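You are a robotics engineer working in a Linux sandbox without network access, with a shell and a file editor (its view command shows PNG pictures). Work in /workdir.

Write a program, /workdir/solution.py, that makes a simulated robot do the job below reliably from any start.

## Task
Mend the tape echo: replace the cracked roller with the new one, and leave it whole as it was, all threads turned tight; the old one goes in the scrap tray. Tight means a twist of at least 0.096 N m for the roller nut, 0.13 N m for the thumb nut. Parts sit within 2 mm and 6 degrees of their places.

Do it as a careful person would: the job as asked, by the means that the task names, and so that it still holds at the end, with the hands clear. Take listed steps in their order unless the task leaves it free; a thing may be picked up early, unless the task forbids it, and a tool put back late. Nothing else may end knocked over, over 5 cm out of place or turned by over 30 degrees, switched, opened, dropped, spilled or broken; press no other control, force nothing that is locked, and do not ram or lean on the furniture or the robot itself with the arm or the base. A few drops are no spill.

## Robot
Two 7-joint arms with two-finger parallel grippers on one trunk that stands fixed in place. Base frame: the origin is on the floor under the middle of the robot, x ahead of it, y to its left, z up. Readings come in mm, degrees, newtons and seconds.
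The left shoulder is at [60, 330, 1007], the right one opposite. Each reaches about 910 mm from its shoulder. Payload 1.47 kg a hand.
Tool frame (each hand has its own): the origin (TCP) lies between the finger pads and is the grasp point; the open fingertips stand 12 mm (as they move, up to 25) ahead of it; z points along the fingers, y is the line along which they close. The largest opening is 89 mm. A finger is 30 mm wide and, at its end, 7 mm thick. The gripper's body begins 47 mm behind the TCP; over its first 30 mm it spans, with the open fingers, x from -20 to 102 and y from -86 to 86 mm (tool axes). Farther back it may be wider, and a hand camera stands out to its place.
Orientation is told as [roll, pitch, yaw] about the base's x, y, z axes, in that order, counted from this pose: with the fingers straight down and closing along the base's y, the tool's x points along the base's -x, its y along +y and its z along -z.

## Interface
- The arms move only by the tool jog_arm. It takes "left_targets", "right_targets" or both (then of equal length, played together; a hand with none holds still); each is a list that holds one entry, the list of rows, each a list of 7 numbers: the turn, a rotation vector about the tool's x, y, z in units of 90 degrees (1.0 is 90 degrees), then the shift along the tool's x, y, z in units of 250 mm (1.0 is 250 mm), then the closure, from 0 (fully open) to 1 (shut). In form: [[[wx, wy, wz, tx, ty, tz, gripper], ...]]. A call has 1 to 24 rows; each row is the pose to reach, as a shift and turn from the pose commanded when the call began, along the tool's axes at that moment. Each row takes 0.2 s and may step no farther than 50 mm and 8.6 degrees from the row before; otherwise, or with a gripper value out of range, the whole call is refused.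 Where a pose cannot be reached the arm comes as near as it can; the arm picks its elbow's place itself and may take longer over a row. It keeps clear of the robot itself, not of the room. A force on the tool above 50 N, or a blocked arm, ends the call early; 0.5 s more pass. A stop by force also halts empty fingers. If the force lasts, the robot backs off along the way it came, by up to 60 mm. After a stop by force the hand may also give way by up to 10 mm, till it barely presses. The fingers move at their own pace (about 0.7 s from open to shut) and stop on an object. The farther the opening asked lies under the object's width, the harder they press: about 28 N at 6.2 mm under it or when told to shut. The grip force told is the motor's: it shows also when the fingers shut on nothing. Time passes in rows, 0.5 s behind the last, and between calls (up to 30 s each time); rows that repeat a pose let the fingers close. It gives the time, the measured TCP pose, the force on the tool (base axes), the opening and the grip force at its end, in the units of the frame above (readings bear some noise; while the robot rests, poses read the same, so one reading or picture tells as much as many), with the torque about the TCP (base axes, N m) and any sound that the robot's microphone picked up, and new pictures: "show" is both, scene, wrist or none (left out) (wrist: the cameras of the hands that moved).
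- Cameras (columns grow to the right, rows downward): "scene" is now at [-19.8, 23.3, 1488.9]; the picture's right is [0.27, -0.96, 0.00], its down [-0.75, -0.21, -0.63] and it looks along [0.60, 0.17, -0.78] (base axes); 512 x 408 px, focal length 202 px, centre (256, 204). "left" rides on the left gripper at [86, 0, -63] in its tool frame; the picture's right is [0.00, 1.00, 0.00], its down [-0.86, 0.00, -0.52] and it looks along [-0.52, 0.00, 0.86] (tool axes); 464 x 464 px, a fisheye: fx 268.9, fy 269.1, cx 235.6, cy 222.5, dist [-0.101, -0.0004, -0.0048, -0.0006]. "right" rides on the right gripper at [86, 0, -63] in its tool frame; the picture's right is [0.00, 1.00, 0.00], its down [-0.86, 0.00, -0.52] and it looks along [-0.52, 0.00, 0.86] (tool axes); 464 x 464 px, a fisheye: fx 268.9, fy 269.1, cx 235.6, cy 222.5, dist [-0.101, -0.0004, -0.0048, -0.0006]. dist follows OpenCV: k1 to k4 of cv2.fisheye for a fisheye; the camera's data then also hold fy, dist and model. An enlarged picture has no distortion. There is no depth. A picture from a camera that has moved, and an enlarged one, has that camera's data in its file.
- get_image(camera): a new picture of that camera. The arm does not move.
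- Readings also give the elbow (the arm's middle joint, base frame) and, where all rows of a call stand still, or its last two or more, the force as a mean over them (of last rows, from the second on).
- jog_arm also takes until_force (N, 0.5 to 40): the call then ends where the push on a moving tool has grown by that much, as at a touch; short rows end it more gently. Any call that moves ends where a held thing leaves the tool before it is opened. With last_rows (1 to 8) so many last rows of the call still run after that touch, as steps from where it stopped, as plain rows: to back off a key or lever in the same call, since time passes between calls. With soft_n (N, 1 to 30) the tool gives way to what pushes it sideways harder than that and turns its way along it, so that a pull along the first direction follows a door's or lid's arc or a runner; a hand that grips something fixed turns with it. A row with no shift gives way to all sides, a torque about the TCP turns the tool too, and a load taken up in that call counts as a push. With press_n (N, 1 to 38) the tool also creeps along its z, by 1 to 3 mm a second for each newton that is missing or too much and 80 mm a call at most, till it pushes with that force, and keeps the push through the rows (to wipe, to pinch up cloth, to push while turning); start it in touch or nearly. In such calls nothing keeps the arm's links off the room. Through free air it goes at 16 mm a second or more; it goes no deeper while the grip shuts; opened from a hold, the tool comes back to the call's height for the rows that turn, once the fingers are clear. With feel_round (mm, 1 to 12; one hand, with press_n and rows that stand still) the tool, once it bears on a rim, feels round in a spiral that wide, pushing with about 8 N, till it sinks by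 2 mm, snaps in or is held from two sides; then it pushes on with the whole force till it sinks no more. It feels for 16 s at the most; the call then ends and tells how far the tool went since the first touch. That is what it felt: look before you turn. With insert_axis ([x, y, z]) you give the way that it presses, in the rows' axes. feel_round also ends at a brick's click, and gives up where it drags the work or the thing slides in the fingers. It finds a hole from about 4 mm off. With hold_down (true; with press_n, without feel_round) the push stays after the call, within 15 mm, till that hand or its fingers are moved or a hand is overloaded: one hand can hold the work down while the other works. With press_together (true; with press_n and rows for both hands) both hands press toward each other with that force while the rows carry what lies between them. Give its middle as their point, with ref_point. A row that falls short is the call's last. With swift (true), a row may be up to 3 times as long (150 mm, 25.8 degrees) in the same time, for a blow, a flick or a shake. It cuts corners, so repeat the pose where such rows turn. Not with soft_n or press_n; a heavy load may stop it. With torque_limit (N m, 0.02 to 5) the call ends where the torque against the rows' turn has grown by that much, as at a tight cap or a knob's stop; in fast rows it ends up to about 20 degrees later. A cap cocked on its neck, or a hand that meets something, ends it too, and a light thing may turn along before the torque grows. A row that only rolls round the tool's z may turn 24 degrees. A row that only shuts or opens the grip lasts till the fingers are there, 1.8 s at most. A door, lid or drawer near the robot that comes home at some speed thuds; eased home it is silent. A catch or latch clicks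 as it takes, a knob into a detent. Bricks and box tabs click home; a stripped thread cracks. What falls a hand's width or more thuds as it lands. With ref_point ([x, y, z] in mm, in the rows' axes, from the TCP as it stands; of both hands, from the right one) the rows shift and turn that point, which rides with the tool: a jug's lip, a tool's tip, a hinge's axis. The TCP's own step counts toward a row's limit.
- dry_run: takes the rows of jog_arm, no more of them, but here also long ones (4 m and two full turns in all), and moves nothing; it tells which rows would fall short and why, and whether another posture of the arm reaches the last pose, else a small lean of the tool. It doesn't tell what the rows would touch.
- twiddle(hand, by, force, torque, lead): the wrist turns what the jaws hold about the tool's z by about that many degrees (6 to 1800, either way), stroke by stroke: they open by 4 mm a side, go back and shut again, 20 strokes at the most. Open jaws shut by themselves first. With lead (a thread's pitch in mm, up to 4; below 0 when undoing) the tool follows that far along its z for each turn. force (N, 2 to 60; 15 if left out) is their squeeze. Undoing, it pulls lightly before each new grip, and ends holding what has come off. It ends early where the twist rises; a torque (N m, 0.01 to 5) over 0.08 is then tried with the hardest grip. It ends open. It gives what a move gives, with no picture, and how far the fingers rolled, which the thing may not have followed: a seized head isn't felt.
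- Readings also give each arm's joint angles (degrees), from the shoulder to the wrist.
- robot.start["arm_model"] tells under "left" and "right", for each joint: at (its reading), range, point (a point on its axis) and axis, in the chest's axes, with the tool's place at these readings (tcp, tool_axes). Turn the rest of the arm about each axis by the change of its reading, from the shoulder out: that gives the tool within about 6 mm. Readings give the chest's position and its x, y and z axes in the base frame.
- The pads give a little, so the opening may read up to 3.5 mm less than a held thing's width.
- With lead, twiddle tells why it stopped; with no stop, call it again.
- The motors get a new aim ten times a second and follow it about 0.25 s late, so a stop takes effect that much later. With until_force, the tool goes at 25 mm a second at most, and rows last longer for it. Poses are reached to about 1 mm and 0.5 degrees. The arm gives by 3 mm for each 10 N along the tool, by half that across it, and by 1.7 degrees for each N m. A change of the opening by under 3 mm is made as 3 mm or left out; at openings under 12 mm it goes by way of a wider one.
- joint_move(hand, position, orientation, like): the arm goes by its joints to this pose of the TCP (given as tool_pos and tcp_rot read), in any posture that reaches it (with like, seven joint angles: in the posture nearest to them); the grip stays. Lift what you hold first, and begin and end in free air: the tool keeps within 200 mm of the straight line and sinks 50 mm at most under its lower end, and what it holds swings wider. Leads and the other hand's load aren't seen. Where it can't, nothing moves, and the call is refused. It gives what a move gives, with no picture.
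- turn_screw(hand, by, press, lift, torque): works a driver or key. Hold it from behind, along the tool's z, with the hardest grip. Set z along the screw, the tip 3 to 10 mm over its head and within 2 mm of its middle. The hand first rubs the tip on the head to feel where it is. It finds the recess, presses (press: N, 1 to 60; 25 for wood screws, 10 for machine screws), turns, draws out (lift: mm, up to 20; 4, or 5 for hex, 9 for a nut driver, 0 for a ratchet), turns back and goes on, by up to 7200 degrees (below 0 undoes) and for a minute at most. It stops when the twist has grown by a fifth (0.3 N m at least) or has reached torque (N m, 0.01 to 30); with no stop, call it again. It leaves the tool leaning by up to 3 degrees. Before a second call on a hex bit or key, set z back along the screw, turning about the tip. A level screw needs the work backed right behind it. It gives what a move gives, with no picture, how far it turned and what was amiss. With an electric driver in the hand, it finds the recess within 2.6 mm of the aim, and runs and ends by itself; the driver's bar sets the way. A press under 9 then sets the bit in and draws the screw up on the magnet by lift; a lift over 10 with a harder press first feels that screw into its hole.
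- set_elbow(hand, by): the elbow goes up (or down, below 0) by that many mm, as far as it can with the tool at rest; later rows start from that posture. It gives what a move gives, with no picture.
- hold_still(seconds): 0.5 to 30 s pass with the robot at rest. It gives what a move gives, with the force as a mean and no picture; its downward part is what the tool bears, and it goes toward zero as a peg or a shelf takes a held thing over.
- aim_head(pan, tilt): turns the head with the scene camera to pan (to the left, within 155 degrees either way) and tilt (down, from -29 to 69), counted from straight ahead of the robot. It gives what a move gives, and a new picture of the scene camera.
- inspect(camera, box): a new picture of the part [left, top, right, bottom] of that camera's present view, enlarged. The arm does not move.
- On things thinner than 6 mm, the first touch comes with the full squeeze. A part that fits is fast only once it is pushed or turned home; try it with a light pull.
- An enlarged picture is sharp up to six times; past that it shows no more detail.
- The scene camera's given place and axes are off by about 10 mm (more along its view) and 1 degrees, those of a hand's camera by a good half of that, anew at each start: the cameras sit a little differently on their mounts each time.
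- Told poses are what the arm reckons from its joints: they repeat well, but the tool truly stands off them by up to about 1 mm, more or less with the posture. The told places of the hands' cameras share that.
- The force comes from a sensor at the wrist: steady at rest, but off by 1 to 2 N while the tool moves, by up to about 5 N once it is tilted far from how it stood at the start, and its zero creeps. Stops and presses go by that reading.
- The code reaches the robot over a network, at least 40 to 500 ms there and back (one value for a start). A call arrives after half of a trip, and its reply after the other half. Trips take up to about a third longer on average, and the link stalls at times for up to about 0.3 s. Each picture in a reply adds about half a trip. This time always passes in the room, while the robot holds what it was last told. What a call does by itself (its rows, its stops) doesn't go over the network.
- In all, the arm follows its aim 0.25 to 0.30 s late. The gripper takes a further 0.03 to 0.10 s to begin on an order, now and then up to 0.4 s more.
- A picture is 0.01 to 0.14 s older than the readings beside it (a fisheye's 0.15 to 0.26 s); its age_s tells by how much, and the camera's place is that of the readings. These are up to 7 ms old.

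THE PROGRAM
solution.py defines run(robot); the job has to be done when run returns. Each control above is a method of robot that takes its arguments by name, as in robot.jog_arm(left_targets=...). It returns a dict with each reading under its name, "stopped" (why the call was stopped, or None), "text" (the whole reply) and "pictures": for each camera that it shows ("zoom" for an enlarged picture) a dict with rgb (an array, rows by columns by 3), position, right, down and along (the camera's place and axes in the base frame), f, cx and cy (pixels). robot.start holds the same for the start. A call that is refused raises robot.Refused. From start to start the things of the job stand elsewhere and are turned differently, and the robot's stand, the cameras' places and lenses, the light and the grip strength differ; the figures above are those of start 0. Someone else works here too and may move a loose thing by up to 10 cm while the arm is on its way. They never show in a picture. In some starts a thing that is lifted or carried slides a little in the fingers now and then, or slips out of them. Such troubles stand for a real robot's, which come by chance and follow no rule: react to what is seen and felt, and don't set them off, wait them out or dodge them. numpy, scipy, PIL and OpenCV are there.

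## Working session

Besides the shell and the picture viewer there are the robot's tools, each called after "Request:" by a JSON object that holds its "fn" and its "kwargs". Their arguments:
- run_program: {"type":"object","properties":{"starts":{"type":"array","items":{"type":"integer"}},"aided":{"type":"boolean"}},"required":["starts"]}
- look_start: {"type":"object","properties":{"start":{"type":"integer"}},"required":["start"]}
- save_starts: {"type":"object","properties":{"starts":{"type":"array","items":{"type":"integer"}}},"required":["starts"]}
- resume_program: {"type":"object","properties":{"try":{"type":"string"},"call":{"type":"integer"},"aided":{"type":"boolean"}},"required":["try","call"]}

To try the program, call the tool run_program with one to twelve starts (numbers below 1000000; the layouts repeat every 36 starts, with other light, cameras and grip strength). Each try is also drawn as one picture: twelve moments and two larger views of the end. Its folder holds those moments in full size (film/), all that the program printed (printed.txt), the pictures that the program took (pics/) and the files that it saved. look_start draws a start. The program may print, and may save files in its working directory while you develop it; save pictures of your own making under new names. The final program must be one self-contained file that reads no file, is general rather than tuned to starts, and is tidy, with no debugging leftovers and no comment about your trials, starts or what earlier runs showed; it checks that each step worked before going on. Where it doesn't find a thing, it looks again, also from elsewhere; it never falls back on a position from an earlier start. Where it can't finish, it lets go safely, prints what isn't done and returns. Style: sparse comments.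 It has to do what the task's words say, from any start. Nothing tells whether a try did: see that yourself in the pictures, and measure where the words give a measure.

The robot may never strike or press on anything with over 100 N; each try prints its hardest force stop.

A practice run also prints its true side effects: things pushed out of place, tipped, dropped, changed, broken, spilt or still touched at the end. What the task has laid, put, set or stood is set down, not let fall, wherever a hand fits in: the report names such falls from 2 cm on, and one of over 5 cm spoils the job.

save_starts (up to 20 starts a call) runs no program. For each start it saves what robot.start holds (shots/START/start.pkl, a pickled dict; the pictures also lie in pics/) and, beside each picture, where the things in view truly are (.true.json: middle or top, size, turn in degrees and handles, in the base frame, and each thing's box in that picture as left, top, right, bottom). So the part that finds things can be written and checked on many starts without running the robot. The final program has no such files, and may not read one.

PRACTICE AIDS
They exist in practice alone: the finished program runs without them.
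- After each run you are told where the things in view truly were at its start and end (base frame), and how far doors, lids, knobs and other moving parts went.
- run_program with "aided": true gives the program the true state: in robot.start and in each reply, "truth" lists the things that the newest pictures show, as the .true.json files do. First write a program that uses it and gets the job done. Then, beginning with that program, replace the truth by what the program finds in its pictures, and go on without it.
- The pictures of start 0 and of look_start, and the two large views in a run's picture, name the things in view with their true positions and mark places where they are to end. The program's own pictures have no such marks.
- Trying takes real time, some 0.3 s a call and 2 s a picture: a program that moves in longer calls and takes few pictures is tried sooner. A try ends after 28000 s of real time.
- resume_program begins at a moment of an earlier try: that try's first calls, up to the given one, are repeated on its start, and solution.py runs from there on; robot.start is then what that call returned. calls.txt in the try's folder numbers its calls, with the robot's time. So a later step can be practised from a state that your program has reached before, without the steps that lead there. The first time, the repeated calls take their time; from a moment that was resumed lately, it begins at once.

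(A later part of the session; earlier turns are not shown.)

```bash
cd /workdir; cat src/20_find.py src/25_askew.py src/30_hand.py
```

```text
def match_echo(view, centre, half, rises, yaws, step):
    """Score, place and yaw of the closed tape echo."""
    top = np.hstack([rectangle(-28, 28, -92, 92, 6), circle(11.5, 12, STUD_Y), circle(11.5, 12, -STUD_Y)])
    layers = [(DECK, rectangle(-55, 145, -141, 141, 6)), (COVER_TOP + 4, top)]
    return max((match_shape(view, layers, centre + rise * UP, half, step, yaws)[0] for rise in rises),
               key=lambda found: found[0])


def refine_echo(view, centre, yaw):
    return match_echo(view, centre, 25, np.arange(-20, 21, 4), yaw + np.arange(-4, 4.1, 1), 2.5)


def match_part(view, kind, place, yaw, half, count, swing=5):
    """The likeliest places and yaws of a part on the level of place, with their scores."""
    step = max(0.35, 0.8 * view.grain(place), (kind.length + half) / 250 if kind.length else 0)
    yaws = yaw + np.arange(-swing, swing + 0.1, 0.6 * step) if kind.length else [yaw]
    return match_shape(view, [(kind.height, np.hstack(kind.edges))], place, half, step, yaws, count)


def best_match(view, kind, places, yaw, half):
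    return max((match_part(view, kind, place, yaw, half, 1, 0)[0] for place in places), key=lambda match: match[0])


def has_colour(view, kind, top):
    red, _, blue = np.median(view.sample(top + circle(0.37 * kind.width, 24)[0])[0], 0)
    return kind.warmth[0] < (red - blue) / (red + blue + 6) < kind.warmth[1]


def sight(view, kind, place, yaw, half, least=0.5):
    """The place and yaw of a part on the level of place and no farther from it than half, or None."""
    slack = (3, 3, 1, 0.3, 0.01, 2, 0.5) if kind.length else (3, 3, 0.01, 0.01, 0.01, 0.01, 0.5)
    for score, found, turned in match_part(view, kind, place, yaw, half, 3):
        top = found + kind.height * UP
        change, share = fit_edges(view, kind.edges[0], top, turned, slack, turn_z(turned))
        if score > least and (share > 0.3 or score > 0.85) and abs(change[6]) < 0.8 and has_colour(view, kind, top):
            return level(found + change[:3], place[2]), turned + change[5]
    return None


def find_rise(view, kind, seat, yaw, highest):
    """How high a part that is threaded on its stud or spindle sits over its seat, or None."""
    score, found, _ = best_match(view, kind, seat + np.outer(np.arange(-1, highest, 1.0), UP), yaw, 1.1)
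    top = level(seat, found[2] + kind.height)
    slack = (0.5, 0.5, 3, 1, 1, 1, 0.01) if kind.length else (0.15, 0.15, 3, 0.01, 0.01, 0.01, 0.5)
    change, share = fit_edges(view, kind.edges[0], top, yaw, slack)
    if score > 0.3 and share > 0.3 and np.hypot(*change[:2]) < 2 and has_colour(view, kind, top):
        return found[2] - seat[2] + change[2] + kind.span / 2 * abs(np.radians(change[3:5] @ turn_z(yaw)[:2, 0]))
    return None


def find_lie(view, kind, place, yaw, axes):
    """The shift (mm) and turn (degrees) of a gripped part's top from where it should be, as six numbers, or None.
    Of a small part only the slide along the fingers can be told."""
    play, slack = (6, (3, 0.3, 3, 0.3, 5, 0.3, 0.01)) if kind.length else (0, (0.05, 0.05, 3, 0.01, 0.01, 0.01, 0.5))
    score, found, _ = best_match(view, kind, place + np.outer(np.arange(-10, 10.1, 0.5), axes[:, 2]), yaw, play)
    change, share = fit_edges(view, np.hstack(kind.edges), found + kind.height * UP, yaw, slack, axes)
    return change[:6] + np.r_[found - place, 0, 0, 0] if score > 0.2 and share > 0.3 else None


def find_mark(view, top, half):
    """Where a thumb nut's top seems to be, though the camera may be nearer or farther than it is told to be."""
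    tall = THUMB_NUT.height * UP
    places = view.origin + np.outer(np.arange(0.76, 1.3, 0.03), top - view.origin) - tall
    seen = sight(view, THUMB_NUT, best_match(view, THUMB_NUT, places, 0, half)[1], 0, 2)
    return seen and seen[0] + tall


def find_tray(view, centre, half):
    """The middle of the red tray's floor and its yaw, or None."""
    step = 3
    grid = level_grid(centre + 0.7 * TRAY_RIM * UP, half, step)
    colours, shown = view.sample(grid)
    red = shown & (colours[..., 0] > 2.1 * colours[..., 1:].max(-1) + 8)
    red = cv2.morphologyEx(red.astype(np.uint8), cv2.MORPH_OPEN, np.ones((3, 3), np.uint8))
    for contour in cv2.findContours(red, cv2.RETR_EXTERNAL, cv2.CHAIN_APPROX_SIMPLE)[0]:
        (col, row), sides, angle = cv2.minAreaRect(contour)
        if 1.55 * TRAY_X < min(sides) * step and 1.65 * TRAY_Y < max(sides) * step < 2.5 * TRAY_Y:
            return level(grid[round(row), round(col)], centre[2] + TRAY_FLOOR), 90 * (sides[0] < sides[1]) - angle
    return None


def table_colour(view, grid, sample):
    """Which cells show the same colour as most of the sample cells."""
    colours, shown = view.sample(grid)
    hue = np.log(cv2.blur(colours, (3, 3)) + 6)
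    hue -= hue.mean(-1, keepdims=True)
    usual = np.median(hue[shown & sample], 0)
    return shown & (np.linalg.norm(hue - usual, axis=-1) < 0.08 + 0.3 * np.linalg.norm(usual))


def fit_mount(sightings, top):
    """A hand camera's mount and the place of a mark at known height, from its pixel in several pictures."""
    def misfit(x):
        views = [View(picture, x[:6]) for picture, _ in sightings]
        errors = [(view.project(level(x[6:], top[2])) - pixel) * view.grain(top)
                  for view, (_, pixel) in zip(views, sightings)]
        return np.concatenate(errors + [0.13 * x[:3], 0.016 * x[3:6]])

    fit = least_squares(misfit, np.r_[np.zeros(6), top[:2]], loss="soft_l1", f_scale=0.2)
    return fit.x[:6], level(fit.x[6:], top[2]), float(np.median(np.abs(fit.fun[:-6])))


def pose_axes(poses):
    """A pose is the middle of a part, its tilt as a level rotation vector, and its yaw."""
    return (Rotation.from_rotvec(poses[..., 3:] * [1, 1, 0], degrees=True)
            * Rotation.from_rotvec(poses[..., 3:] * UP, degrees=True)).as_matrix()


def solid_edges(kind):
    """Points and tangents of the edges that show of a part, from its middle; a round one has its y toward the eye."""
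    radius, half = kind.width / 2 - 0.3, kind.height / 2
    if kind.length:
        points, normals = kind.edges[0][:, ::3]
        return np.array([points + half * UP, np.cross(UP, normals)])
    face = np.hstack([circle(radius, 24, z=half), circle(kind.eye, 12, z=half)])
    points, normals = np.hstack([face, circle(radius, 24, z=-half)[:, 1:12]])
    sides = [((x, 0, z), UP) for x in (-radius, radius) for z in np.linspace(-half, half, 6)[1:-1]]
    return np.hstack([[points, np.cross(UP, normals)], np.swapaxes(sides, 0, 1)])


class Tracing:
    """The edges of a picture, drawn on a level grid."""

    def __init__(self, view, centre, half, step):
        grid = level_grid(centre, half, step)
        self.field = edge_field(*view.sample(grid))
        self.origin, self.corner, self.step = view.origin, grid[0, 0] - view.origin, step

    def scores(self, kind, poses):
        """How well a part's edges agree with the picture in each pose; one straight line counts for little."""
        rays, axes = poses[:, :3] - self.origin, pose_axes(poses).swapaxes(1, 2)
        if not kind.length:
            z = -axes[:, 2] * np.sign((axes[:, 2] * rays).sum(1, keepdims=True))
            x = np.cross(z, rays)
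            x /= np.linalg.norm(x, axis=1, keepdims=True) + 1e-9
            axes = np.stack([x, np.cross(z, x), z], 1)
        points, tangents = solid_edges(kind)[:, None] @ axes
        points += rays[:, None]
        points /= points[..., 2:]
        tangents = (tangents - tangents[..., 2:] * points) @ [1, 1j, 0] + 1e-6
        cells = np.rint((points * self.corner[2] - self.corner) / self.step).clip(0, len(self.field) - 1).astype(int)
        weights = np.abs(tangents)
        ways = -(tangents / weights) ** 2
        main = np.average(ways, 1, weights)
        agreement = self.field[cells[..., 0], cells[..., 1]] * (ways - 0.7 * main[:, None]).conj()
        return np.average(agreement.real, 1, weights) / (1 - 0.7 * np.minimum(np.abs(main), 0.6) ** 2)


def fit_poses(views, kind, swarms, spread, random):
    """Breed each swarm of poses toward what the pictures show; gives the best score and pose of each, best first."""
    middles = np.vstack(swarms)[:, :3]
    centre, half = middles.mean(0), 0.6 * np.ptp(middles, axis=0).max() + 0.7 * kind.length + 40
    swarms, best = list(swarms), {}
    for step in (4, 2.5, 1.5, 0.8) if kind.length else (1.0, 0.6):
        tracings = [Tracing(view, centre, half, step) for view in views]
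        for index in [*range(len(swarms))] * 7:
            poses = swarms[index]
            scores = np.sort([tracing.scores(kind, poses) for tracing in tracings], 0)[len(views) // 4:].mean(0)
            poses = poses[np.argsort(-scores)[:40]]
            best[index] = scores.max(), poses[0]
            changes = random.normal(size=(15, *poses.shape)) * random.random((15, len(poses), 1))
            swarms[index] = np.vstack([poses, *(poses + changes * spread * step)])
    return sorted(best.values(), key=lambda fit: -fit[0])


def fingertip(opening):
    """How far the fingertips stand ahead of the TCP."""
    return np.sqrt(56.9 ** 2 - (opening / 2 - 8) ** 2) - 31.65


def grip_point(kind):
    """Where the middle of a gripped part's underside lies in the tool's frame."""
    return np.array([kind.aside, 0, fingertip(kind.width) + kind.bite])


def gripper_points(opening, sight_line=True):
    """Points of the tool's frame that fill the undersides of fingers, knuckles, body and camera, and its sight line."""
    half = opening / 2
    slabs = [(-15, 15, half + 8, fingertip(opening)), (-15, 15, half + 15, 0), (-19, 19, half + 42, -15),
             (-20, 105, 86, -45), (-45, 135, 86, -75)]
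    if sight_line:
        slabs += [(15, 25, 8, 0), (30, 45, 5, -15), (45, 60, 3, -30)]
    return np.array([(x, y, z) for x0, x1, side, z in slabs
                     for x in np.linspace(x0, x1, 2 + (x1 - x0) // 12) for y in np.linspace(-side, side, 13)])


class Hand:
    """One arm. Its pose is the place of a working point, the turn about the upright (counted the way that
    the wrist has room for) and a lean that lengthens its reach."""

    WRIST_REACH, WRIST_OUT, WRIST_UP = 645.0, 76.0, 247.0
    REST_TURN, REST_JOINTS = 40, [0, -3, 0, 115, 0, 68, -140]

    def __init__(self, robot, side):
        self.robot, self.side, self.reply = robot, side, robot.start
        self.sign = 1 if side == "left" else -1
        joint = np.array(robot.start["arm_model"][side]["point"][0])
        self.shoulder = np.array(robot.start["chest position"]) + joint @ np.array(robot.start["chest axes"])
        self.rest_place = self.shoulder + [460, 0, 0]
        self.lens = robot.start["pictures"][side]
        tcp, axes = self.measured()
        self.eye = camera_axes(self.lens) @ (self.lens["position"] - tcp)
        self.lens_pose = tcp, axes
        self.mount = np.zeros(6)
        self.point = np.zeros(3)
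        self.closure = 0.0
        self.load = None
        self.settled = True
        self.pose = self.measured_pose()

    def read(self, name):
        return self.reply[f"{self.side}_{name}"]

    def measured(self):
        turn = Rotation.from_euler("xyz", self.read("tcp_rot"), degrees=True).as_matrix()
        return np.array(self.read("tool_pos"), float), turn @ DOWN

    def measured_pose(self):
        tcp, axes = self.measured()
        lean = -righting(-axes[:, 2])
        upright = Rotation.from_rotvec(-lean, degrees=True).as_matrix() @ axes @ DOWN
        turn = self.sign * np.degrees(np.arctan2(upright[1, 0], upright[0, 0]))
        turn += 360 * round((self.read("joint angles")[6] + 160 - turn) / 360)
        return np.r_[tcp, turn, lean]

    def attitude(self, turn, lean):
        return Rotation.from_rotvec(lean, degrees=True).as_matrix() @ turn_z(self.sign * turn) @ DOWN

    @property
    def turn(self):
        return self.pose[3]

    @property
    def lean(self):
        return self.pose[4:]

    @property
    def place(self):
        return self.pose[:3] + self.attitude(self.turn, self.lean) @ self.point

    @property
    def actual(self):
        tcp, axes = self.measured()
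        return tcp + axes @ self.point

    def lean_for(self, place, turn):
        """The least lean with which the working point gets to place."""
        away = place - self.attitude(turn, np.zeros(3)) @ (self.point * [1, 1, 0]) - self.shoulder
        angles = np.radians(np.arange(0, 45, 0.25))
        length = self.WRIST_UP + self.point[2]
        out = np.hypot(*away[:2]) - self.WRIST_OUT * np.cos(angles) - length * np.sin(angles)
        up = away[2] + length * np.cos(angles) - self.WRIST_OUT * np.sin(angles)
        angle = angles[np.maximum(np.hypot(out, up), self.WRIST_REACH).argmin()]
        return np.degrees(angle) * np.cross(away, UP) / np.hypot(*away[:2])

    def turns(self, place, yaw, step):
        """The turns that the wrist has room for at place, in steps from the given yaw."""
        away = place - self.shoulder
        least = 10 + self.sign * np.degrees(np.arctan2(away[1], away[0]))
        return np.arange(least + (self.sign * yaw - least) % step, least + 325, step)

    def call(self, control, **arguments):
        """Give the robot an order, and see that the load is still in the fingers afterwards."""
        try:
            self.reply, self.settled = control(**arguments), False
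        except self.robot.Refused as refusal:
            raise Trouble(f"the {self.side} arm cannot do as told ({refusal})") from refusal
        part = self.load
        if part and not self.holds(part):
            self.load, self.pose = None, self.measured_pose()
            part.place, part.fitted, part.lost = self.place, False, True
            raise Trouble(f"the {part.name} has slipped out of the fingers")

    def jog(self, rows, **options):
        self.call(self.robot.jog_arm, **{f"{self.side}_targets": [np.array(rows).tolist()]}, **options)

    def settle(self):
        """Let the arm come to rest, and draw the commanded pose toward the measured one."""
        if not self.settled:
            self.call(self.robot.hold_still, seconds=0.5)
            miss = self.measured_pose() - self.pose
            self.pose = self.pose + miss * (1 if np.abs(miss).max() > 1 else 0.35)
            self.settled = True

    def tool_pose(self, stop):
        return np.r_[stop[:3] - self.attitude(stop[3], stop[4:]) @ self.point, stop[3:]]

    def follow(self, stops, step, hold=0, **guard):
        """Lead the working point through stops (place, turn and lean); tells whether a guard has ended the move."""
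        path = [np.r_[self.place, self.pose[3:]]]
        for stop in stops:
            way = stop - path[-1]
            count = int(max(np.linalg.norm(way[:3]) / step, (abs(way[3]) + np.linalg.norm(way[4:])) / 8)) + 1
            path += list(np.linspace(path[-1], stop, count + 1)[1:])
        poses = [self.tool_pose(stop) for stop in path[1:] + path[-1:] * hold]
        for stretch in np.array_split(poses, (len(poses) + 20) // 21):
            self.jog([self.row(pose) for pose in stretch], **guard)
            stopped, self.pose = self.reply["stopped"], stretch[-1]
            miss = np.abs(self.measured_pose() - self.pose).max()
            if stopped or miss > 15:
                break
        if stopped or miss > 3 or "press_n" in guard:
            self.pose = self.measured_pose()
        if not guard and (stopped or miss > 15):
            raise Trouble(f"the {self.side} hand did not get where it should ({stopped or 'out of reach'})")
        return bool(stopped)

    def go(self, place=None, turn=None, lean=None, step=40.0, **options):
        """Move the working point in a straight line; tells whether a guard has ended the move."""
        place = self.place if place is None else place
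        turn = self.turn if turn is None else turn
        begin = np.r_[self.place, self.pose[3:]]
        way = np.r_[place, turn, self.lean_for(place, turn) if lean is None else lean] - begin
        stopped = self.follow([begin + way], step, **options)
        if stopped and "until_force" in options:
            self.pose = self.tool_pose(begin + way * ((self.actual - begin[:3]) @ way[:3]) / (way[:3] @ way[:3] + 1e-6))
        return stopped

    def lower(self, place, turn=None, lean=None):
        """Go down through what should be free air; tells whether something was in the way."""
        return self.go(place, turn, lean, step=10, until_force=12)

    def row(self, pose):
        axes = self.attitude(self.turn, self.lean)
        turn = Rotation.from_matrix(axes.T @ self.attitude(pose[3], pose[4:])).as_rotvec(degrees=True)
        return [*turn / 90, *(pose[:3] - self.pose[:3]) @ axes / 250, self.closure]

    def straighten(self):
        """Bring the elbow back over the arm's line once it has wandered off."""
        joints = self.read("joint angles")
        if abs(joints[2]) > 30 and joints[1] > 15:
            self.call(self.robot.set_elbow, hand=self.side, by=150)

    def rest(self):
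        """From free air, take up the posture that leaves the joints most room."""
        if np.abs(np.subtract(self.read("joint angles"), self.REST_JOINTS)).max() > 20:
            with suppress(Trouble):
                self.call(self.robot.joint_move, hand=self.side, position=self.rest_place.tolist(),
                          orientation=[0, 0, self.sign * self.REST_TURN], like=self.REST_JOINTS)
            self.pose = self.measured_pose()

    def fingers(self, opening):
        self.closure = float(np.clip(1 - opening / 89, 0, 1))
        self.jog([[0] * 6 + [self.closure]] * 2)

    def holds(self, part):
        return self.read("finger_force") > 5 and abs(self.read("opening") - part.kind.width) < 4

    def twiddle(self, by, **options):
        self.call(self.robot.twiddle, hand=self.side, by=by, force=20, lead=float(np.sign(by)), **options)
        self.closure = 1.0 if self.read("finger_force") > 5 else 1 - self.read("opening") / 89
        self.pose = self.measured_pose()

    def snap(self, box=None):
        if box is None:
            return dict(self.robot.get_image(camera=self.side)["pictures"][self.side], box=None)
        return dict(self.robot.inspect(camera=self.side, box=box)["pictures"]["zoom"], box=box)

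    def survey(self, box=None):
        """A picture, with its camera set where the tool's own readings put it."""
        self.settle()
        picture = self.snap(box)
        return View(dict(picture, position=self.measured()[0] + self.eye @ camera_axes(picture)), self.mount)

    def look(self, centre, half, length=0.0, yaw=0.0):
        """The sharpest picture of what lies within half of a point, or of a line of that length through it."""
        self.settle()
        (tcp, axes), (lens_tcp, lens_axes), lens = self.measured(), self.lens_pose, View(self.lens, self.mount)
        points = centre + np.vstack([circle(half, 12, y)[0] for y in (-length / 2, length / 2)]) @ turn_z(yaw).T
        points = lens_tcp + (points - tcp) @ axes @ lens_axes.T
        ends = np.array(lens.rgb.shape[1::-1])
        pixels = np.clip(lens.project(points), 0, ends)
        size = int(max(np.ptp(pixels, axis=0).max(), 78))
        if size > 270:
            return self.survey()
        left, top = np.clip((pixels.min(0) + pixels.max(0) - size) / 2, 0, ends - size).astype(int).tolist()
        return self.survey([left, top, left + size, top + size])

    def look_again(self, view):
        """The same picture anew, as if the hand had not moved since."""
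        return View(dict(view.picture, rgb=self.snap(view.picture["box"])["rgb"]), self.mount)
```

```bash
cd /workdir; cat src/40_bench.py; cat dev/build.sh dev/harness.py dev/flip.py dev/slips.py
```

```text
class Bench:
    """What is known of the echo and the table, and the looking that keeps it true."""

    # The hand's turn, and where the thumb nut lies off its fingertips (tool axes).
    CALIBRATION = ((30, 0, 0, 16), (30, -70, 0, 30), (30, 20, 60, 50), (30, 20, -60, 50), (120, 0, 0, 16),
                   (210, 0, 0, 16), (210, 70, 0, 30), (210, 0, 0, 70))

    def __init__(self, robot):
        self.hands = [Hand(robot, "left"), Hand(robot, "right")]
        self.busy, self.attempt = None, 0
        self.origin, self.yaw = None, 0.0
        self.parts, self.tray, self.tray_yaw = [], None, 0.0
        self.grid = self.bare = None
        self.random = np.random.default_rng(0)

    @property
    def standoff(self):
        """The way up from a part to where it is looked at; another one at each attempt."""
        return (35 + 6 * self.attempt) * UP

    def at(self, x, y, z):
        return self.origin + turn_z(self.yaw) @ [x, y, z]

    def local(self, points):
        return (points - self.origin) @ turn_z(self.yaw)

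    def use(self, hand):
        if self.busy not in (None, hand):
            self.rest(self.busy)
        self.busy = hand
        return hand

    def nearest(self, place):
        return min(self.hands, key=lambda hand: apart(hand.shoulder, place))

    def rise(self, hand):
        if self.origin is not None and hand.place[2] < self.origin[2] + CRUISE - 2:
            hand.go(level(hand.place, self.origin[2] + CRUISE), step=25)

    def over(self, hand, place, turn, height=None):
        """Cross to a place at a safe height."""
        self.rise(hand)
        height = height or max(CRUISE, self.local(place + self.standoff)[2])
        hand.go(level(place, self.origin[2] + height), turn, step=30)
        hand.straighten()

    def rest(self, hand):
        self.rise(hand)
        hand.go(hand.rest_place - hand.point[2] * UP, hand.REST_TURN)
        hand.rest()

    def peer(self, hand, place, turn, height):
        """Bring the open hand, for a look, as near over a place as it safely gets."""
        if abs(hand.read("joint angles")[2]) > 40:
            self.rest(hand)
        x, y, _ = self.local(place)
        away = level(self.at(x, np.clip(y, -450, 450), 0) - hand.shoulder, 0)
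        reach = np.linalg.norm(away)
        self.rise(hand)
        hand.fingers(89)
        self.over(hand, hand.shoulder + away * np.clip(reach, 400, 700) / reach, turn, height)

    def within_reach(self, place):
        x, y, _ = self.local(place)
        return x < 175 and abs(y) < 560

    def boxes(self, but=None):
        """Everything that stands on the table, as boxes in the echo's frame."""
        boxes = [BODY, CHAMBER, *FITTINGS]
        things = []
        if self.tray is not None:
            walls = rectangle(3 - TRAY_X, TRAY_X - 3, 3 - TRAY_Y, TRAY_Y - 3, 12)[0] @ turn_z(self.tray_yaw).T
            things = [(self.tray, TRAY_X - 15, 0)] + [(self.tray + wall, 6, TRAY_RIM - TRAY_FLOOR) for wall in walls]
        for part in self.parts:
            if part is not but and not part.lost:
                half = part.kind.span / 2
                things += [(part.place + turn_z(part.yaw) @ [0, y, 0], part.kind.width / 2, part.kind.height)
                           for y in np.linspace(-half, half, 1 + int(half / 16))]
        for place, half, height in things:
            x, y, z = self.local(place)
            boxes.append((x - half, x + half, y - half, y + half, z + height))
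        return np.array(boxes)

    def gaps(self, points, but=None):
        """Distance of each point from the nearest thing on the table."""
        x, y, z = np.moveaxis(self.local(points), -1, 0)
        gaps = np.full(x.shape, np.inf)
        for x0, x1, y0, y1, top in self.boxes(but):
            outside = np.maximum([np.maximum(x0 - x, x - x1), np.maximum(y0 - y, y - y1), z - top], 0)
            gaps = np.minimum(gaps, np.linalg.norm(outside, axis=0))
        return gaps

    def headroom(self, points, but):
        """How far the points have to be raised to keep clear above everything near them."""
        x, y, z = self.local(points).T[..., None]
        x0, x1, y0, y1, top = self.boxes(but).T
        near = (x > x0 - 7) & (x < x1 + 7) & (y > y0 - 7) & (y < y1 + 7)
        return (np.where(near, top, COVER.height) + HEADROOM - z).max()

    def support(self, place):
        """The height over the table at which a loose thing would lie there."""
        x, y, _ = self.local(place)
        tops = [top for x0, x1, y0, y1, top in (BODY, CHAMBER) if x0 < x < x1 and y0 < y < y1]
        if self.tray is not None and np.all(np.abs((place - self.tray) @ turn_z(self.tray_yaw))[:2] < (TRAY_X, TRAY_Y)):
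            tops.append(TRAY_FLOOR)
        for part in self.parts:
            offset = np.abs((place - part.place) @ turn_z(part.yaw))
            if not part.lost and offset[0] < part.kind.width / 2 and offset[1] < part.kind.length / 2:
                tops.append(part.place[2] + part.kind.height - self.origin[2])
        return max(tops, default=0.0)

    def find_echo(self):
        ahead = np.mean([hand.shoulder for hand in self.hands], 0) + [640, 0, -260]
        views = [View(hand.lens) for hand in self.hands]
        for side in (0, 150, -150, None):
            found = []
            for view in views:
                _, place, yaw = match_echo(view, ahead, 350, np.arange(-90, 91, 15), np.arange(-42, 43, 3), 5)
                found.append(refine_echo(view, place, yaw))
            for _, place, yaw in sorted(found, key=lambda guess: -guess[0]):
                hand = self.use(self.nearest(place))
                hand.go(level(place - [40, 0, 0], max(place[2] + 280, ahead[2] + 260)), 30)
                score, place, yaw = refine_echo(hand.survey(), place, yaw)
                if score > 0.4:
                    self.origin, self.yaw = place, yaw
                    return
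            if side is not None:
                hand = self.use(self.nearest(ahead + [0, side, 0]))
                hand.go(ahead + [-130, side, 330], 30)
                views = [hand.survey()]
        raise Trouble("the tape echo is nowhere to be seen")

    def calibrate(self, hand):
        """Find how the hand's camera sits, from a thumb nut that is touched and then seen from several sides.
        Gives the place of that nut."""
        self.use(hand).point = np.array([0, 0, fingertip(8)])
        nut, tall = self.at(0, hand.sign * STUD_Y, COVER_TOP), THUMB_NUT.height * UP
        self.over(hand, nut - [30, 0, 0], 30, COVER_TOP + 67)
        top = find_mark(hand.look(nut + tall, 42), nut + tall, 26)
        if top is None:
            raise Trouble("a thumb nut is not to be seen")
        hand.fingers(8)
        hand.go(top + 30 * UP)
        if not hand.go(top - 30 * UP, step=1.6, until_force=2.5):
            raise Trouble("a thumb nut is not to be felt")
        touched = level(top, hand.actual[2] - THUMB_NUT.width / 2 * np.radians(np.linalg.norm(hand.lean)))
        hand.go(touched + 16 * UP)
        hand.fingers(70)
        sightings = []
        for turn, *offset in self.CALIBRATION:
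            hand.go(touched - hand.attitude(turn, np.zeros(3)) @ offset, turn)
            hand.straighten()
            view = hand.look(touched, 40)
            seen = find_mark(view, touched, 26)
            if seen is not None:
                sightings.append((view.picture, view.project(seen)))
        if len(sightings) < 6:
            raise Trouble("a thumb nut is not to be seen from all sides")
        mount, top, misfit = fit_mount(sightings, touched)
        if misfit > 0.4:
            raise Trouble(f"the {hand.side} camera's pictures do not agree")
        hand.mount = mount
        if apart(top, touched) > 16:
            raise Trouble("the fingers may have touched down beside a thumb nut")
        self.origin = top - tall - turn_z(self.yaw) @ [0, hand.sign * STUD_Y, COVER_TOP]
        return top - tall

    def map_table(self, roller):
        """Note where the table is bare, where the tray stands and where the new roller seems to be."""
        self.grid = level_grid(self.origin, 620, 5)
        self.bare = np.zeros(self.grid.shape[:2], bool)
        x, y, _ = np.moveaxis(self.local(self.grid), -1, 0)
        best = 0.0
        for hand in sorted(self.hands, key=lambda hand: hand is not self.busy):
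            self.use(hand).fingers(89)
            self.over(hand, self.at(-60, hand.sign * 260, 0), 30, 220)
            view = hand.survey()
            self.bare |= table_colour(view, self.grid, (np.abs(x) < 100) & (np.abs(y - hand.sign * 300) < 130))
            if self.tray is None:
                self.tray, self.tray_yaw = find_tray(view, self.origin, 520) or (None, 0.0)
            centre = level(hand.place + [50, 0, 0], self.origin[2])
            for score, place, _ in match_part(view, roller.kind, centre, 0, 260, 12):
                if score > best and self.support(place) == 0:
                    best, roller.place, roller.lost = score, place, False

    def look_at(self, hand, kind, place, yaw, half):
        return hand.look(place + kind.height * UP, kind.width / 2 + half + 3, kind.span, yaw)

    def measure(self, hand, part, half=14):
        """Correct the part's place from a close picture; gives that picture, or None if the part is not there."""
        view = self.look_at(hand, part.kind, part.place, part.yaw, half)
        seen = sight(view, part.kind, part.place, part.yaw, half, 0.28 if part.fitted or hand.load else 0.5)
        if seen is None:
            return None
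        part.place, part.yaw = seen
        return view

    def approach(self, hand, part, half=14):
        """Bring the open hand over the part; false if it is not there."""
        hand.point = grip_point(part.kind)
        self.rise(hand)
        hand.fingers(part.kind.opening)
        turn = self.seat_turn(hand, part) if part.fitted else self.best_grip(hand, part, part.place)[0]
        self.over(hand, part.place, turn + np.sign(150 - turn) * 25 * (self.attempt % 3))
        return self.measure(hand, part, half)

    def gauge(self, hand, part):
        """How high the part sits over its seat; None unless it is on its stud or spindle."""
        highest = part.tip - part.seat[2] - part.kind.hollow + 2
        view = self.look_at(hand, part.kind, part.seat + highest / 2 * UP, self.yaw, highest / 2 + 4)
        return find_rise(view, part.kind, part.seat, self.yaw, highest)

    def guesses(self, view, part, centre):
        """Places and yaws at which the part seems to lie near centre, on whatever is under it."""
        others = [other for other in self.parts if other is not part and not other.lost and not other.kind.length]
        found = []
        for height in {self.support(spot) for spot in level_grid(centre, 105, 15).reshape(-1, 3)}:
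            matches = match_part(view, part.kind, level(centre, self.origin[2] + height), self.yaw, 110, 4, 80)
            found += [(score, place, yaw) for score, place, yaw in matches
                      if score > 0.2 and abs(self.support(place) - height) < 1 and self.within_reach(place)
                      and all(apart(place, other.place) > 10 for other in others)]
        return [guess[1:] for guess in sorted(found, key=lambda guess: -guess[0])[:3]]

    def askew_guesses(self, view, part, centre):
        """Poses in which the cover seems to lean, or a round part to lie on its side, near centre."""
        kind, swarms = part.kind, []
        for cell in level_grid(level(centre, self.origin[2]), 75, 75).reshape(-1, 3):
            if kind.length:
                poses = self.random.uniform([-38, -38, 10, -35, -25, -40], [38, 38, 110, 35, 25, 40], (1000, 6))
                swarms.append(poses + np.r_[cell, 0, 0, self.yaw])
                continue
            places = level_grid(cell + kind.width / 2 * UP, 38, 2).reshape(-1, 3)
            places[self.gaps(places) < 2] += DECK * UP
            sight_lines = np.linspace(places, 0.6 * places + 0.4 * view.origin, 30)
            places = places[self.gaps(sight_lines).min(0) > 1]
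            if len(places):
                swarms.append(np.array([(*place, *tilt) for place in places for tilt in 90 * circle(1, 24)[1, :12]]))
        spread = (3, 3, 3, 2, 3, 2) if kind.length else (2, 2, 0, 8, 8, 0)
        fits = swarms and fit_poses([view], kind, swarms, spread, self.random)
        return [pose for score, pose in fits if score > 0.55 and self.within_reach(pose[:3])][:2]

    def verify(self, hand, part, pose):
        """The part's pose from close pictures all round a guess, or None if it is not there."""
        kind, middle, views = part.kind, pose[:3], []
        for turn in (30, 120, 210, 290):
            stand = middle + hand.attitude(turn, np.zeros(3)) @ [50, 0, 0]
            self.peer(hand, stand, turn, max(140, self.local(middle)[2] + 70 + kind.length / 3))
            views.append(hand.look(middle, 45 + kind.length / 2))
        spread = np.array((3, 3, 3, 2, 3, 2) if kind.length else (3, 3, 3, 12, 12, 0))
        swarms = pose + 1.4 * spread * self.random.normal(size=(4, 4000, 6))
        score, pose = fit_poses(views, kind, swarms, spread, self.random)[0]
        possible = kind.length or (self.gaps(pose[:3]) > 1 and abs(pose_axes(pose)[2, 2]) < 0.98)
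        return pose if score > 0.6 and possible else None

    def scan(self, part, centre, turn):
        """Look for a lost part near centre; gives its pose if it is found askew."""
        hand = self.use(self.nearest(centre))
        self.peer(hand, centre - hand.attitude(turn, np.zeros(3)) @ [30, 0, 0], turn, 200)
        view = hand.look(level(centre, self.origin[2] + self.support(centre)), 125 + part.kind.length / 2)
        for part.place, part.yaw in self.guesses(view, part, centre):
            if self.measure(hand, part, 8) and self.approach(hand, part, 5):
                part.lost = False
                return None
        for guess in self.askew_guesses(view, part, centre):
            pose = self.verify(hand, part, guess)
            if pose is not None:
                part.place = pose[:3]
                return pose
        return None

    def search(self, part):
        """Look for a part that has been moved or has fallen, outward from where it was last.
        Gives its pose if it is found askew."""
        last = part.place
        part.fitted, part.lost = False, True
        if apart(last, part.seat) < 60:
            hand = self.use(self.nearest(part.seat))
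            hand.fingers(70)
            self.over(hand, part.seat, self.seat_turn(hand, part))
            rise = self.gauge(hand, part)
            if rise is not None:
                part.place, part.yaw, part.fitted, part.lost = part.seat + rise * UP, self.yaw, True, False
                return None
        tiles = [last] + [self.at(x, y, 0) for x in (-70, 130) for y in np.arange(-510, 511, 170)]
        stops = [(tile, turn) for tile in tiles for turn in (30, 150, 250)]
        for centre, turn in sorted(stops, key=lambda stop: apart(stop[0], last) + 2 * stop[1]):
            with suppress(Trouble):
                pose = self.scan(part, centre, turn)
                if pose is not None or not part.lost:
                    return pose
        part.place = last
        raise Missing(f"the {part.name} is nowhere to be seen")

    def seat_turn(self, hand, part):
        """The turn at which the fingers go in beside the tape, or across the cover."""
        return hand.sign * self.yaw + (90 if part.kind.length else 180)

    def room(self, part, place, axes, point):
        """The gap that the open hand keeps to all else, with the given point of its frame at place."""
        points = place + (gripper_points(part.kind.opening) - point) @ axes.T
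        return min(self.gaps(points, part).min(), 20)

    def best_grip(self, hand, part, place, turns=None):
        """The hand's turn and the part's offset in the fingers that leave most room for a grip, and that room.
        With turns given, only these are tried, and with the part held squarely."""
        kind, rated = part.kind, []
        asides = kind.asides if turns is None else []
        if turns is None:
            turns = hand.turns(place, part.yaw + 90, 180) if kind.length else hand.turns(place, self.yaw, 10)
        for aside in (kind.aside, *asides):
            for turn in turns:
                lean = hand.lean_for(place, turn)
                axes = hand.attitude(turn, lean)
                room = self.room(part, place, axes, [aside, *grip_point(kind)[1:]])
                rated.append((room - 0.02 * abs(turn - 40) - abs(lean @ axes[:, 0]), turn, aside, room))
            roomy = [grip for grip in rated if grip[-1] > 3]
            if roomy:
                return max(roomy)[1:]
        return max(rated, key=lambda grip: grip[-1])[1:]

    def free_spot(self, hand, part, hands, turns):
        """A bare place near the hand, within easy reach of the given hands, and a turn at which to lay the part."""
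        free = self.bare & (self.gaps(self.grid, part) > 8)
        room = cv2.distanceTransform(free.astype(np.uint8), cv2.DIST_L2, 5) * 5
        half = part.kind.span / 2
        shifts = [np.rint(turn_z(self.yaw)[:2, 1] * y / 5).astype(int) for y in np.linspace(-half, half, 5)]
        room = np.min([np.roll(room, shift, (0, 1)) for shift in shifts], 0) - part.kind.width / 2
        local = self.local(self.grid)
        usable = (local[..., 0] < 40) & (np.abs(local[..., 1]) < 470)
        for other in hands:
            reach = np.linalg.norm((self.grid - other.shoulder)[..., :2], axis=-1)
            usable &= (reach > 400) & (reach < 680)
        cost = np.linalg.norm((self.grid - hand.place)[..., :2], axis=-1) - 10 * np.minimum(room, 60)
        for margin in (20, 6):
            spots = usable & (room > margin)
            for place in self.grid[spots][np.argsort(cost[spots])][:600:4]:
                turn, _, gap = self.best_grip(hand, part, place, turns or hand.turns(place, self.yaw, 10))
                if gap > margin / 2:
                    return place, turn
        raise Trouble(f"there is no room to lay the {part.name} down")
#!/bin/bash
# build.sh dev|final [extra files]
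cd /workdir; m=$1; shift
if [ "$m" = final ]; then cat src/*.py > solution.py; else cat src/*.py "$@" dev/harness.py > solution.py; fi
python3 -m py_compile solution.py && wc -l solution.py


# ---------------- development harness (not part of the final program) ----------------
import pickle as _pickle, sys as _sys, time as _time, traceback as _tb, json as _json
np.set_printoptions(precision=2, suppress=True, linewidth=220)
_LOG = None
_STATE = {"n": 0, "truth": [], "t": 0}


def _log(*a):
    _LOG.write(" ".join(str(x) for x in a) + "\n"); _LOG.flush()


def _stack():
    f, names = _sys._getframe(2), []
    while f:
        n = f.f_code.co_name
        if n not in ("jog", "lower", "follow", "_jog_slip", "persist", "run", "_run", "<module>", "<genexpr>", "<listcomp>", "wrapped", "call") and f.f_code.co_filename == _stack.__code__.co_filename:
            names.append(n)
        f = f.f_back
    return "/".join(names[::-1][-4:])


class _Proxy:
    def __init__(self, robot):
        self._r, self.start, self.Refused, self.replies = robot, robot.start, robot.Refused, []
        self._keep(robot.start)

    def _keep(self, r):
        d = dict(r); d["pictures"] = {k: {a: b for a, b in v.items() if a != "rgb"} for k, v in r.get("pictures", {}).items()}
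        self.replies.append(d)

    def __getattr__(self, name):
        def call(**k):
            r = getattr(self._r, name)(**k)
            _STATE["n"] += 1; n = _STATE["n"]; self._keep(r)
            if r.get("pictures") and "truth" in r: _STATE["truth"] = r["truth"]
            _STATE["t"] = r.get("time_s", _STATE["t"])
            h = k.get("hand") or ("left" if "left_targets" in k else "right" if "right_targets" in k else None)
            if h:
                o = {a: b for a, b in k.items() if not a.endswith("targets") and a != "hand"}
                _log(n, "t%.0f" % r["time_s"], _stack(), h[0], o or "", "p", r[h + "_tool_pos"], r[h + "_tcp_rot"], "F", r[h + "_force"], "Mz", r[h + "_moment"][2], "op", r[h + "_opening"], r[h + "_finger_force"], "j7", r[h + "_joint angles"][6], "el", r[h + "_elbow"][1])
                for l in r["text"].split("\n"):
                    if l and not l.startswith(("left_", "right_", "chest", "head pan", "time_s", "stops so far", "left joints allow", "right joints allow")):
                        _log("      >", l[:230].replace("the force on the tool changed by as much as was asked; the commanded pose now lies on the row's line, as far along as the tool got", "touch"))
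            else:
                _log(n, _stack(), name, k.get("camera", ""))
            return r
        return call


_NAMES = {THUMB_NUT: "thumb nut", ROLLER_NUT: "roller nut", COLLAR: "spacer collar", OLD_ROLLER: "cracked roller", NEW_ROLLER: "new roller", COVER: "head cover"}
_SIGHTS = []


def _true(kind, place):
    ts = [t for t in _STATE["truth"] if t["name"] == _NAMES[kind]]
    t = min(ts, key=lambda t: apart(t["centre"], place)) if ts else None
    return t and (t["centre"], t.get("tilt"), t.get("yaw"))


_LAST = {}
_fit_edges, _match_part = fit_edges, match_part


def fit_edges(*a):
    _LAST["fit"] = r = _fit_edges(*a); return r


_fit_poses = fit_poses


def fit_poses(*a):
    r = _fit_poses(*a); _LAST["poses"] = [round(float(s), 2) for s, _ in r[:4]]; return r


def match_part(*a, **k):
    _LAST["match"] = r = _match_part(*a, **k); return r


def _watch(name):
    f = globals()[name]

    def wrapped(view, kind, place, yaw, *a):
        _LAST.clear()
        r = f(view, kind, place, yaw, *a)
        out = (r[0] - place, round(r[1], 2)) if isinstance(r, tuple) else r if r is None else np.round(r, 2)
        fit = _LAST.get("fit")
        _log("     ", name, _NAMES[kind], np.array(place), "->", out, "scores", [round(float(m[0]), 2) for m in _LAST.get("match", [])],
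             fit and "swell %.2f share %.2f" % (fit[0][6], fit[1]), "| true", _true(kind, place))
        _SIGHTS.append(dict(n=_STATE["n"], f=name, name=_NAMES[kind], place=np.array(place), yaw=yaw, a=a, axes=view.axes, origin=view.origin, found=r, truth=_true(kind, place), stack=_stack()))
        return r
    globals()[name] = wrapped


for _n in ("sight", "find_rise", "find_lie"): _watch(_n)


def _trace(cls, name):
    f = getattr(cls, name)

    def wrapped(self, *a, **k):
        r = f(self, *a, **k)
        extra = ""
        if name == "calibrate": extra = (a[0].mount, self.origin)
        if name == "find_echo": extra = (self.origin, self.yaw)
        if name == "verify": extra = ("guess", a[2], "true", _true(a[1].kind, a[2]), _LAST.get("poses"))
        if name == "askew_guesses": extra = ("true", _true(a[1].kind, a[2]), _LAST.get("poses"))
        if name == "note_grip": extra = (a[0].point,)
        if name == "check": extra = (self.hand.point, self.lean(self.hand.turn))
        if name == "map_table": extra = (self.origin, self.yaw, self.tray, self.tray_yaw, a[0].place, a[0].lost)
        _log("   ==", name, [x.name for x in a if isinstance(x, Part)], r if not isinstance(r, Hand) else "", extra)
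        return r
    setattr(cls, name, wrapped)


for _n in ("calibrate", "find_echo", "map_table", "search", "free_spot", "askew_guesses", "verify"): _trace(Bench, _n)
for _n in ("note_grip", "take_off", "put_on", "discard"): _trace(Job, _n)
_trace(Grip, "check")
_run, _print, _steps, _prepare = run, print, Job.steps, Job.prepare
_RESUME = globals().get("_RESUME")
_MAX_TROUBLES = globals().get("_MAX_TROUBLES", 6)


def _snapshot(job, index):
    def plain(o, skip): return {k: v for k, v in vars(o).items() if k not in skip}
    state = dict(index=index, job=plain(job, ("hands", "busy", "parts", "grip", "grid")), busy=job.hands.index(job.busy), grid=job.grid[124, 124],
                 hands=[plain(h, ("robot", "reply", "load")) for h in job.hands], parts=[dict(plain(p, ("kind",)), kind=_NAMES[p.kind]) for p in job.parts])
    for h in state["hands"]: h["lens"] = dict(h["lens"], rgb=np.zeros((464, 464, 3), np.uint8))
    import zlib
    open("state_%02d_call%d.pkz" % (index, _STATE["n"] + _STATE.get("base", 0)), "wb").write(zlib.compress(_pickle.dumps(state)))


def _steps_dev(job):
    def staged(i, step):
        def f(part):
            if _STATE.get("stage") != i: _snapshot(job, i); _STATE["stage"] = i
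            return step(part)
        return f
    return [(n, staged(i, s), p) for i, (n, s, p) in enumerate(_steps(job))][_STATE.get("first", 0):globals().get("_LAST_STEP")]


def _restore(job):
    import zlib, base64
    state = _pickle.loads(zlib.decompress(base64.b64decode(_RESUME[1])))
    vars(job).update(state["job"]); job.grid = level_grid(state["grid"], 620, 5)
    for h, d in zip(job.hands, state["hands"]): vars(h).update(d)
    kinds = {v: k for k, v in _NAMES.items()}
    job.parts = [Part(**dict(d, kind=kinds[d["kind"]])) for d in state["parts"]]
    job.busy = job.hands[state["busy"]]; _STATE["first"] = state["index"]; _STATE["base"] = _RESUME[0]


Job.steps = _steps_dev
if _RESUME:
    Job.prepare = _restore

    def _bare_init(self, robot, side):
        self.robot, self.side, self.reply, self.load = robot, side, robot.start, None
    Hand.__init__ = _bare_init


class _Abort(Exception):
    pass


def print(*a):
    _log("!!", *a)
    if not globals().get("_QUIET"): _print("#%d t%.0f" % (_STATE["n"], _STATE["t"]), *a)
    if str(a[0]).startswith("Trouble"):
        _STATE["troubles"] = _STATE.get("troubles", 0) + 1
        if _STATE["troubles"] >= _MAX_TROUBLES: raise _Abort


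def run(robot):
    global _LOG
    _LOG = open("log.txt", "w")
    proxy = _Proxy(robot); t0 = _time.time()
    try:
        if _RESUME: proxy.start = proxy.hold_still(seconds=0.5)
        _run(proxy)
    except _Abort:
        _print("aborted")
    except Exception:
        print(_tb.format_exc()[-900:])
    finally:
        _pickle.dump(dict(replies=proxy.replies, sights=_SIGHTS), open("replies.pkl", "wb"))
        _print("calls", _STATE["n"], "sim", _STATE["t"], "real %.0f" % (_time.time() - t0))

_MAX_TROUBLES = 30
_steps0 = Job.steps
def _steps_flip(job):
    def flip(nut):
        for k in range(3):
            job.attempt = 0
            try:
                job.stand_on_rim(nut); nut.lost = True
                _print("on rim", _STATE["n"], _true(nut.kind, nut.place))
                job.persist(job.take_off, nut)
            except Trouble as t:
                _print("flip trouble", _STATE["n"], t); job.recover()
            _print("flipped", _STATE["n"], _true(nut.kind, nut.place))
            for i in range(2):
                try:
                    job.put_on(nut); _print("ON", _STATE["n"], _true(nut.kind, nut.place)); return
                except Trouble as t:
                    _print("not on", _STATE["n"], t); job.recover()
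    p = job.parts
    s = _steps0(job)
    return s[:4] + [("flip", flip, p[3]), s[9], ("flip", flip, p[1])]
Job.steps = _steps_flip

_MAX_TROUBLES = 80
_QUIET = True
_SLIP = dict(rows=None, rng=None, n=0)
_jog0 = Hand.jog

def _jog_slip(self, rows, **options):
    if self.load and _SLIP["rows"] is not None and options.get("until_force", 12) == 12 and "press_n" not in options:
        k = _SLIP["rows"]
        if k >= len(rows): _SLIP["rows"] -= len(rows)
        else:
            rows = np.array(rows)[:k + 3]; _SLIP["rows"] = None
            self.closure = 1 - self.load.kind.opening / 89
            rows[k:, 6] = self.closure; _SLIP["n"] += 1
            _log("DROP", self.load.name, np.round(_SLIP["job"].local(self.place + self.attitude(self.turn, self.lean) @ rows[min(k, len(rows) - 1), 3:6] * 250)))
    return _jog0(self, rows, **options)
Hand.jog = _jog_slip

def _cycle(job, part):
    hand = job.nearest(part.seat)
    if part.lost or part.fitted or _SLIP.get("carried"):
        return job.take_off(part)
    job.fetch(hand, part)
    _SLIP["carried"] = True
    turn = job.grip.turn_for(job.yaw) if part.kind.length else 160 + 130 * hand.sign if part.kind.twist else job.seat_turn(hand, part)
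    job.over(hand, part.seat, turn)
    if part.kind.twist: hand.go(turn=160 + hand.sign * _SLIP["rng"].uniform(-130, 130))
    job.park(hand, part)
    job.take_off(part)

_steps0 = Job.steps
def _steps_slip(job):
    rng = _SLIP["rng"] = np.random.default_rng(int(abs(job.parts[-1].place[0] * 1000))); _SLIP["job"] = job
    bad = set()
    def test(part):
        if part in bad or len(bad) >= 2: return
        _SLIP["rows"], _SLIP["carried"], n, drops = int(rng.integers(0, 45)), False, _STATE["n"], _SLIP["n"]
        try:
            job.persist(_cycle, job, part)
            _log("RECOVERED" if _SLIP["n"] > drops else "NODROP", part.name, _STATE["n"] - n, "calls")
        except Trouble as t: _log("GAVE UP", t); _print("GAVE UP", _STATE["n"], t); bad.add(part)
        except Exception: _log(_tb.format_exc()); _print("BUG", _tb.format_exc()[-200:]); job.recover(); bad.add(part)
        _SLIP["rows"] = None
    p = job.parts
    return _steps0(job)[:5] + [("old", job.take_off, p[5])] + [("drop", test, p[i]) for i in (2, 4, 3, 0, 1, 6, 2, 4, 3, 0, 1, 5, 2)]
Job.steps = _steps_slip
```

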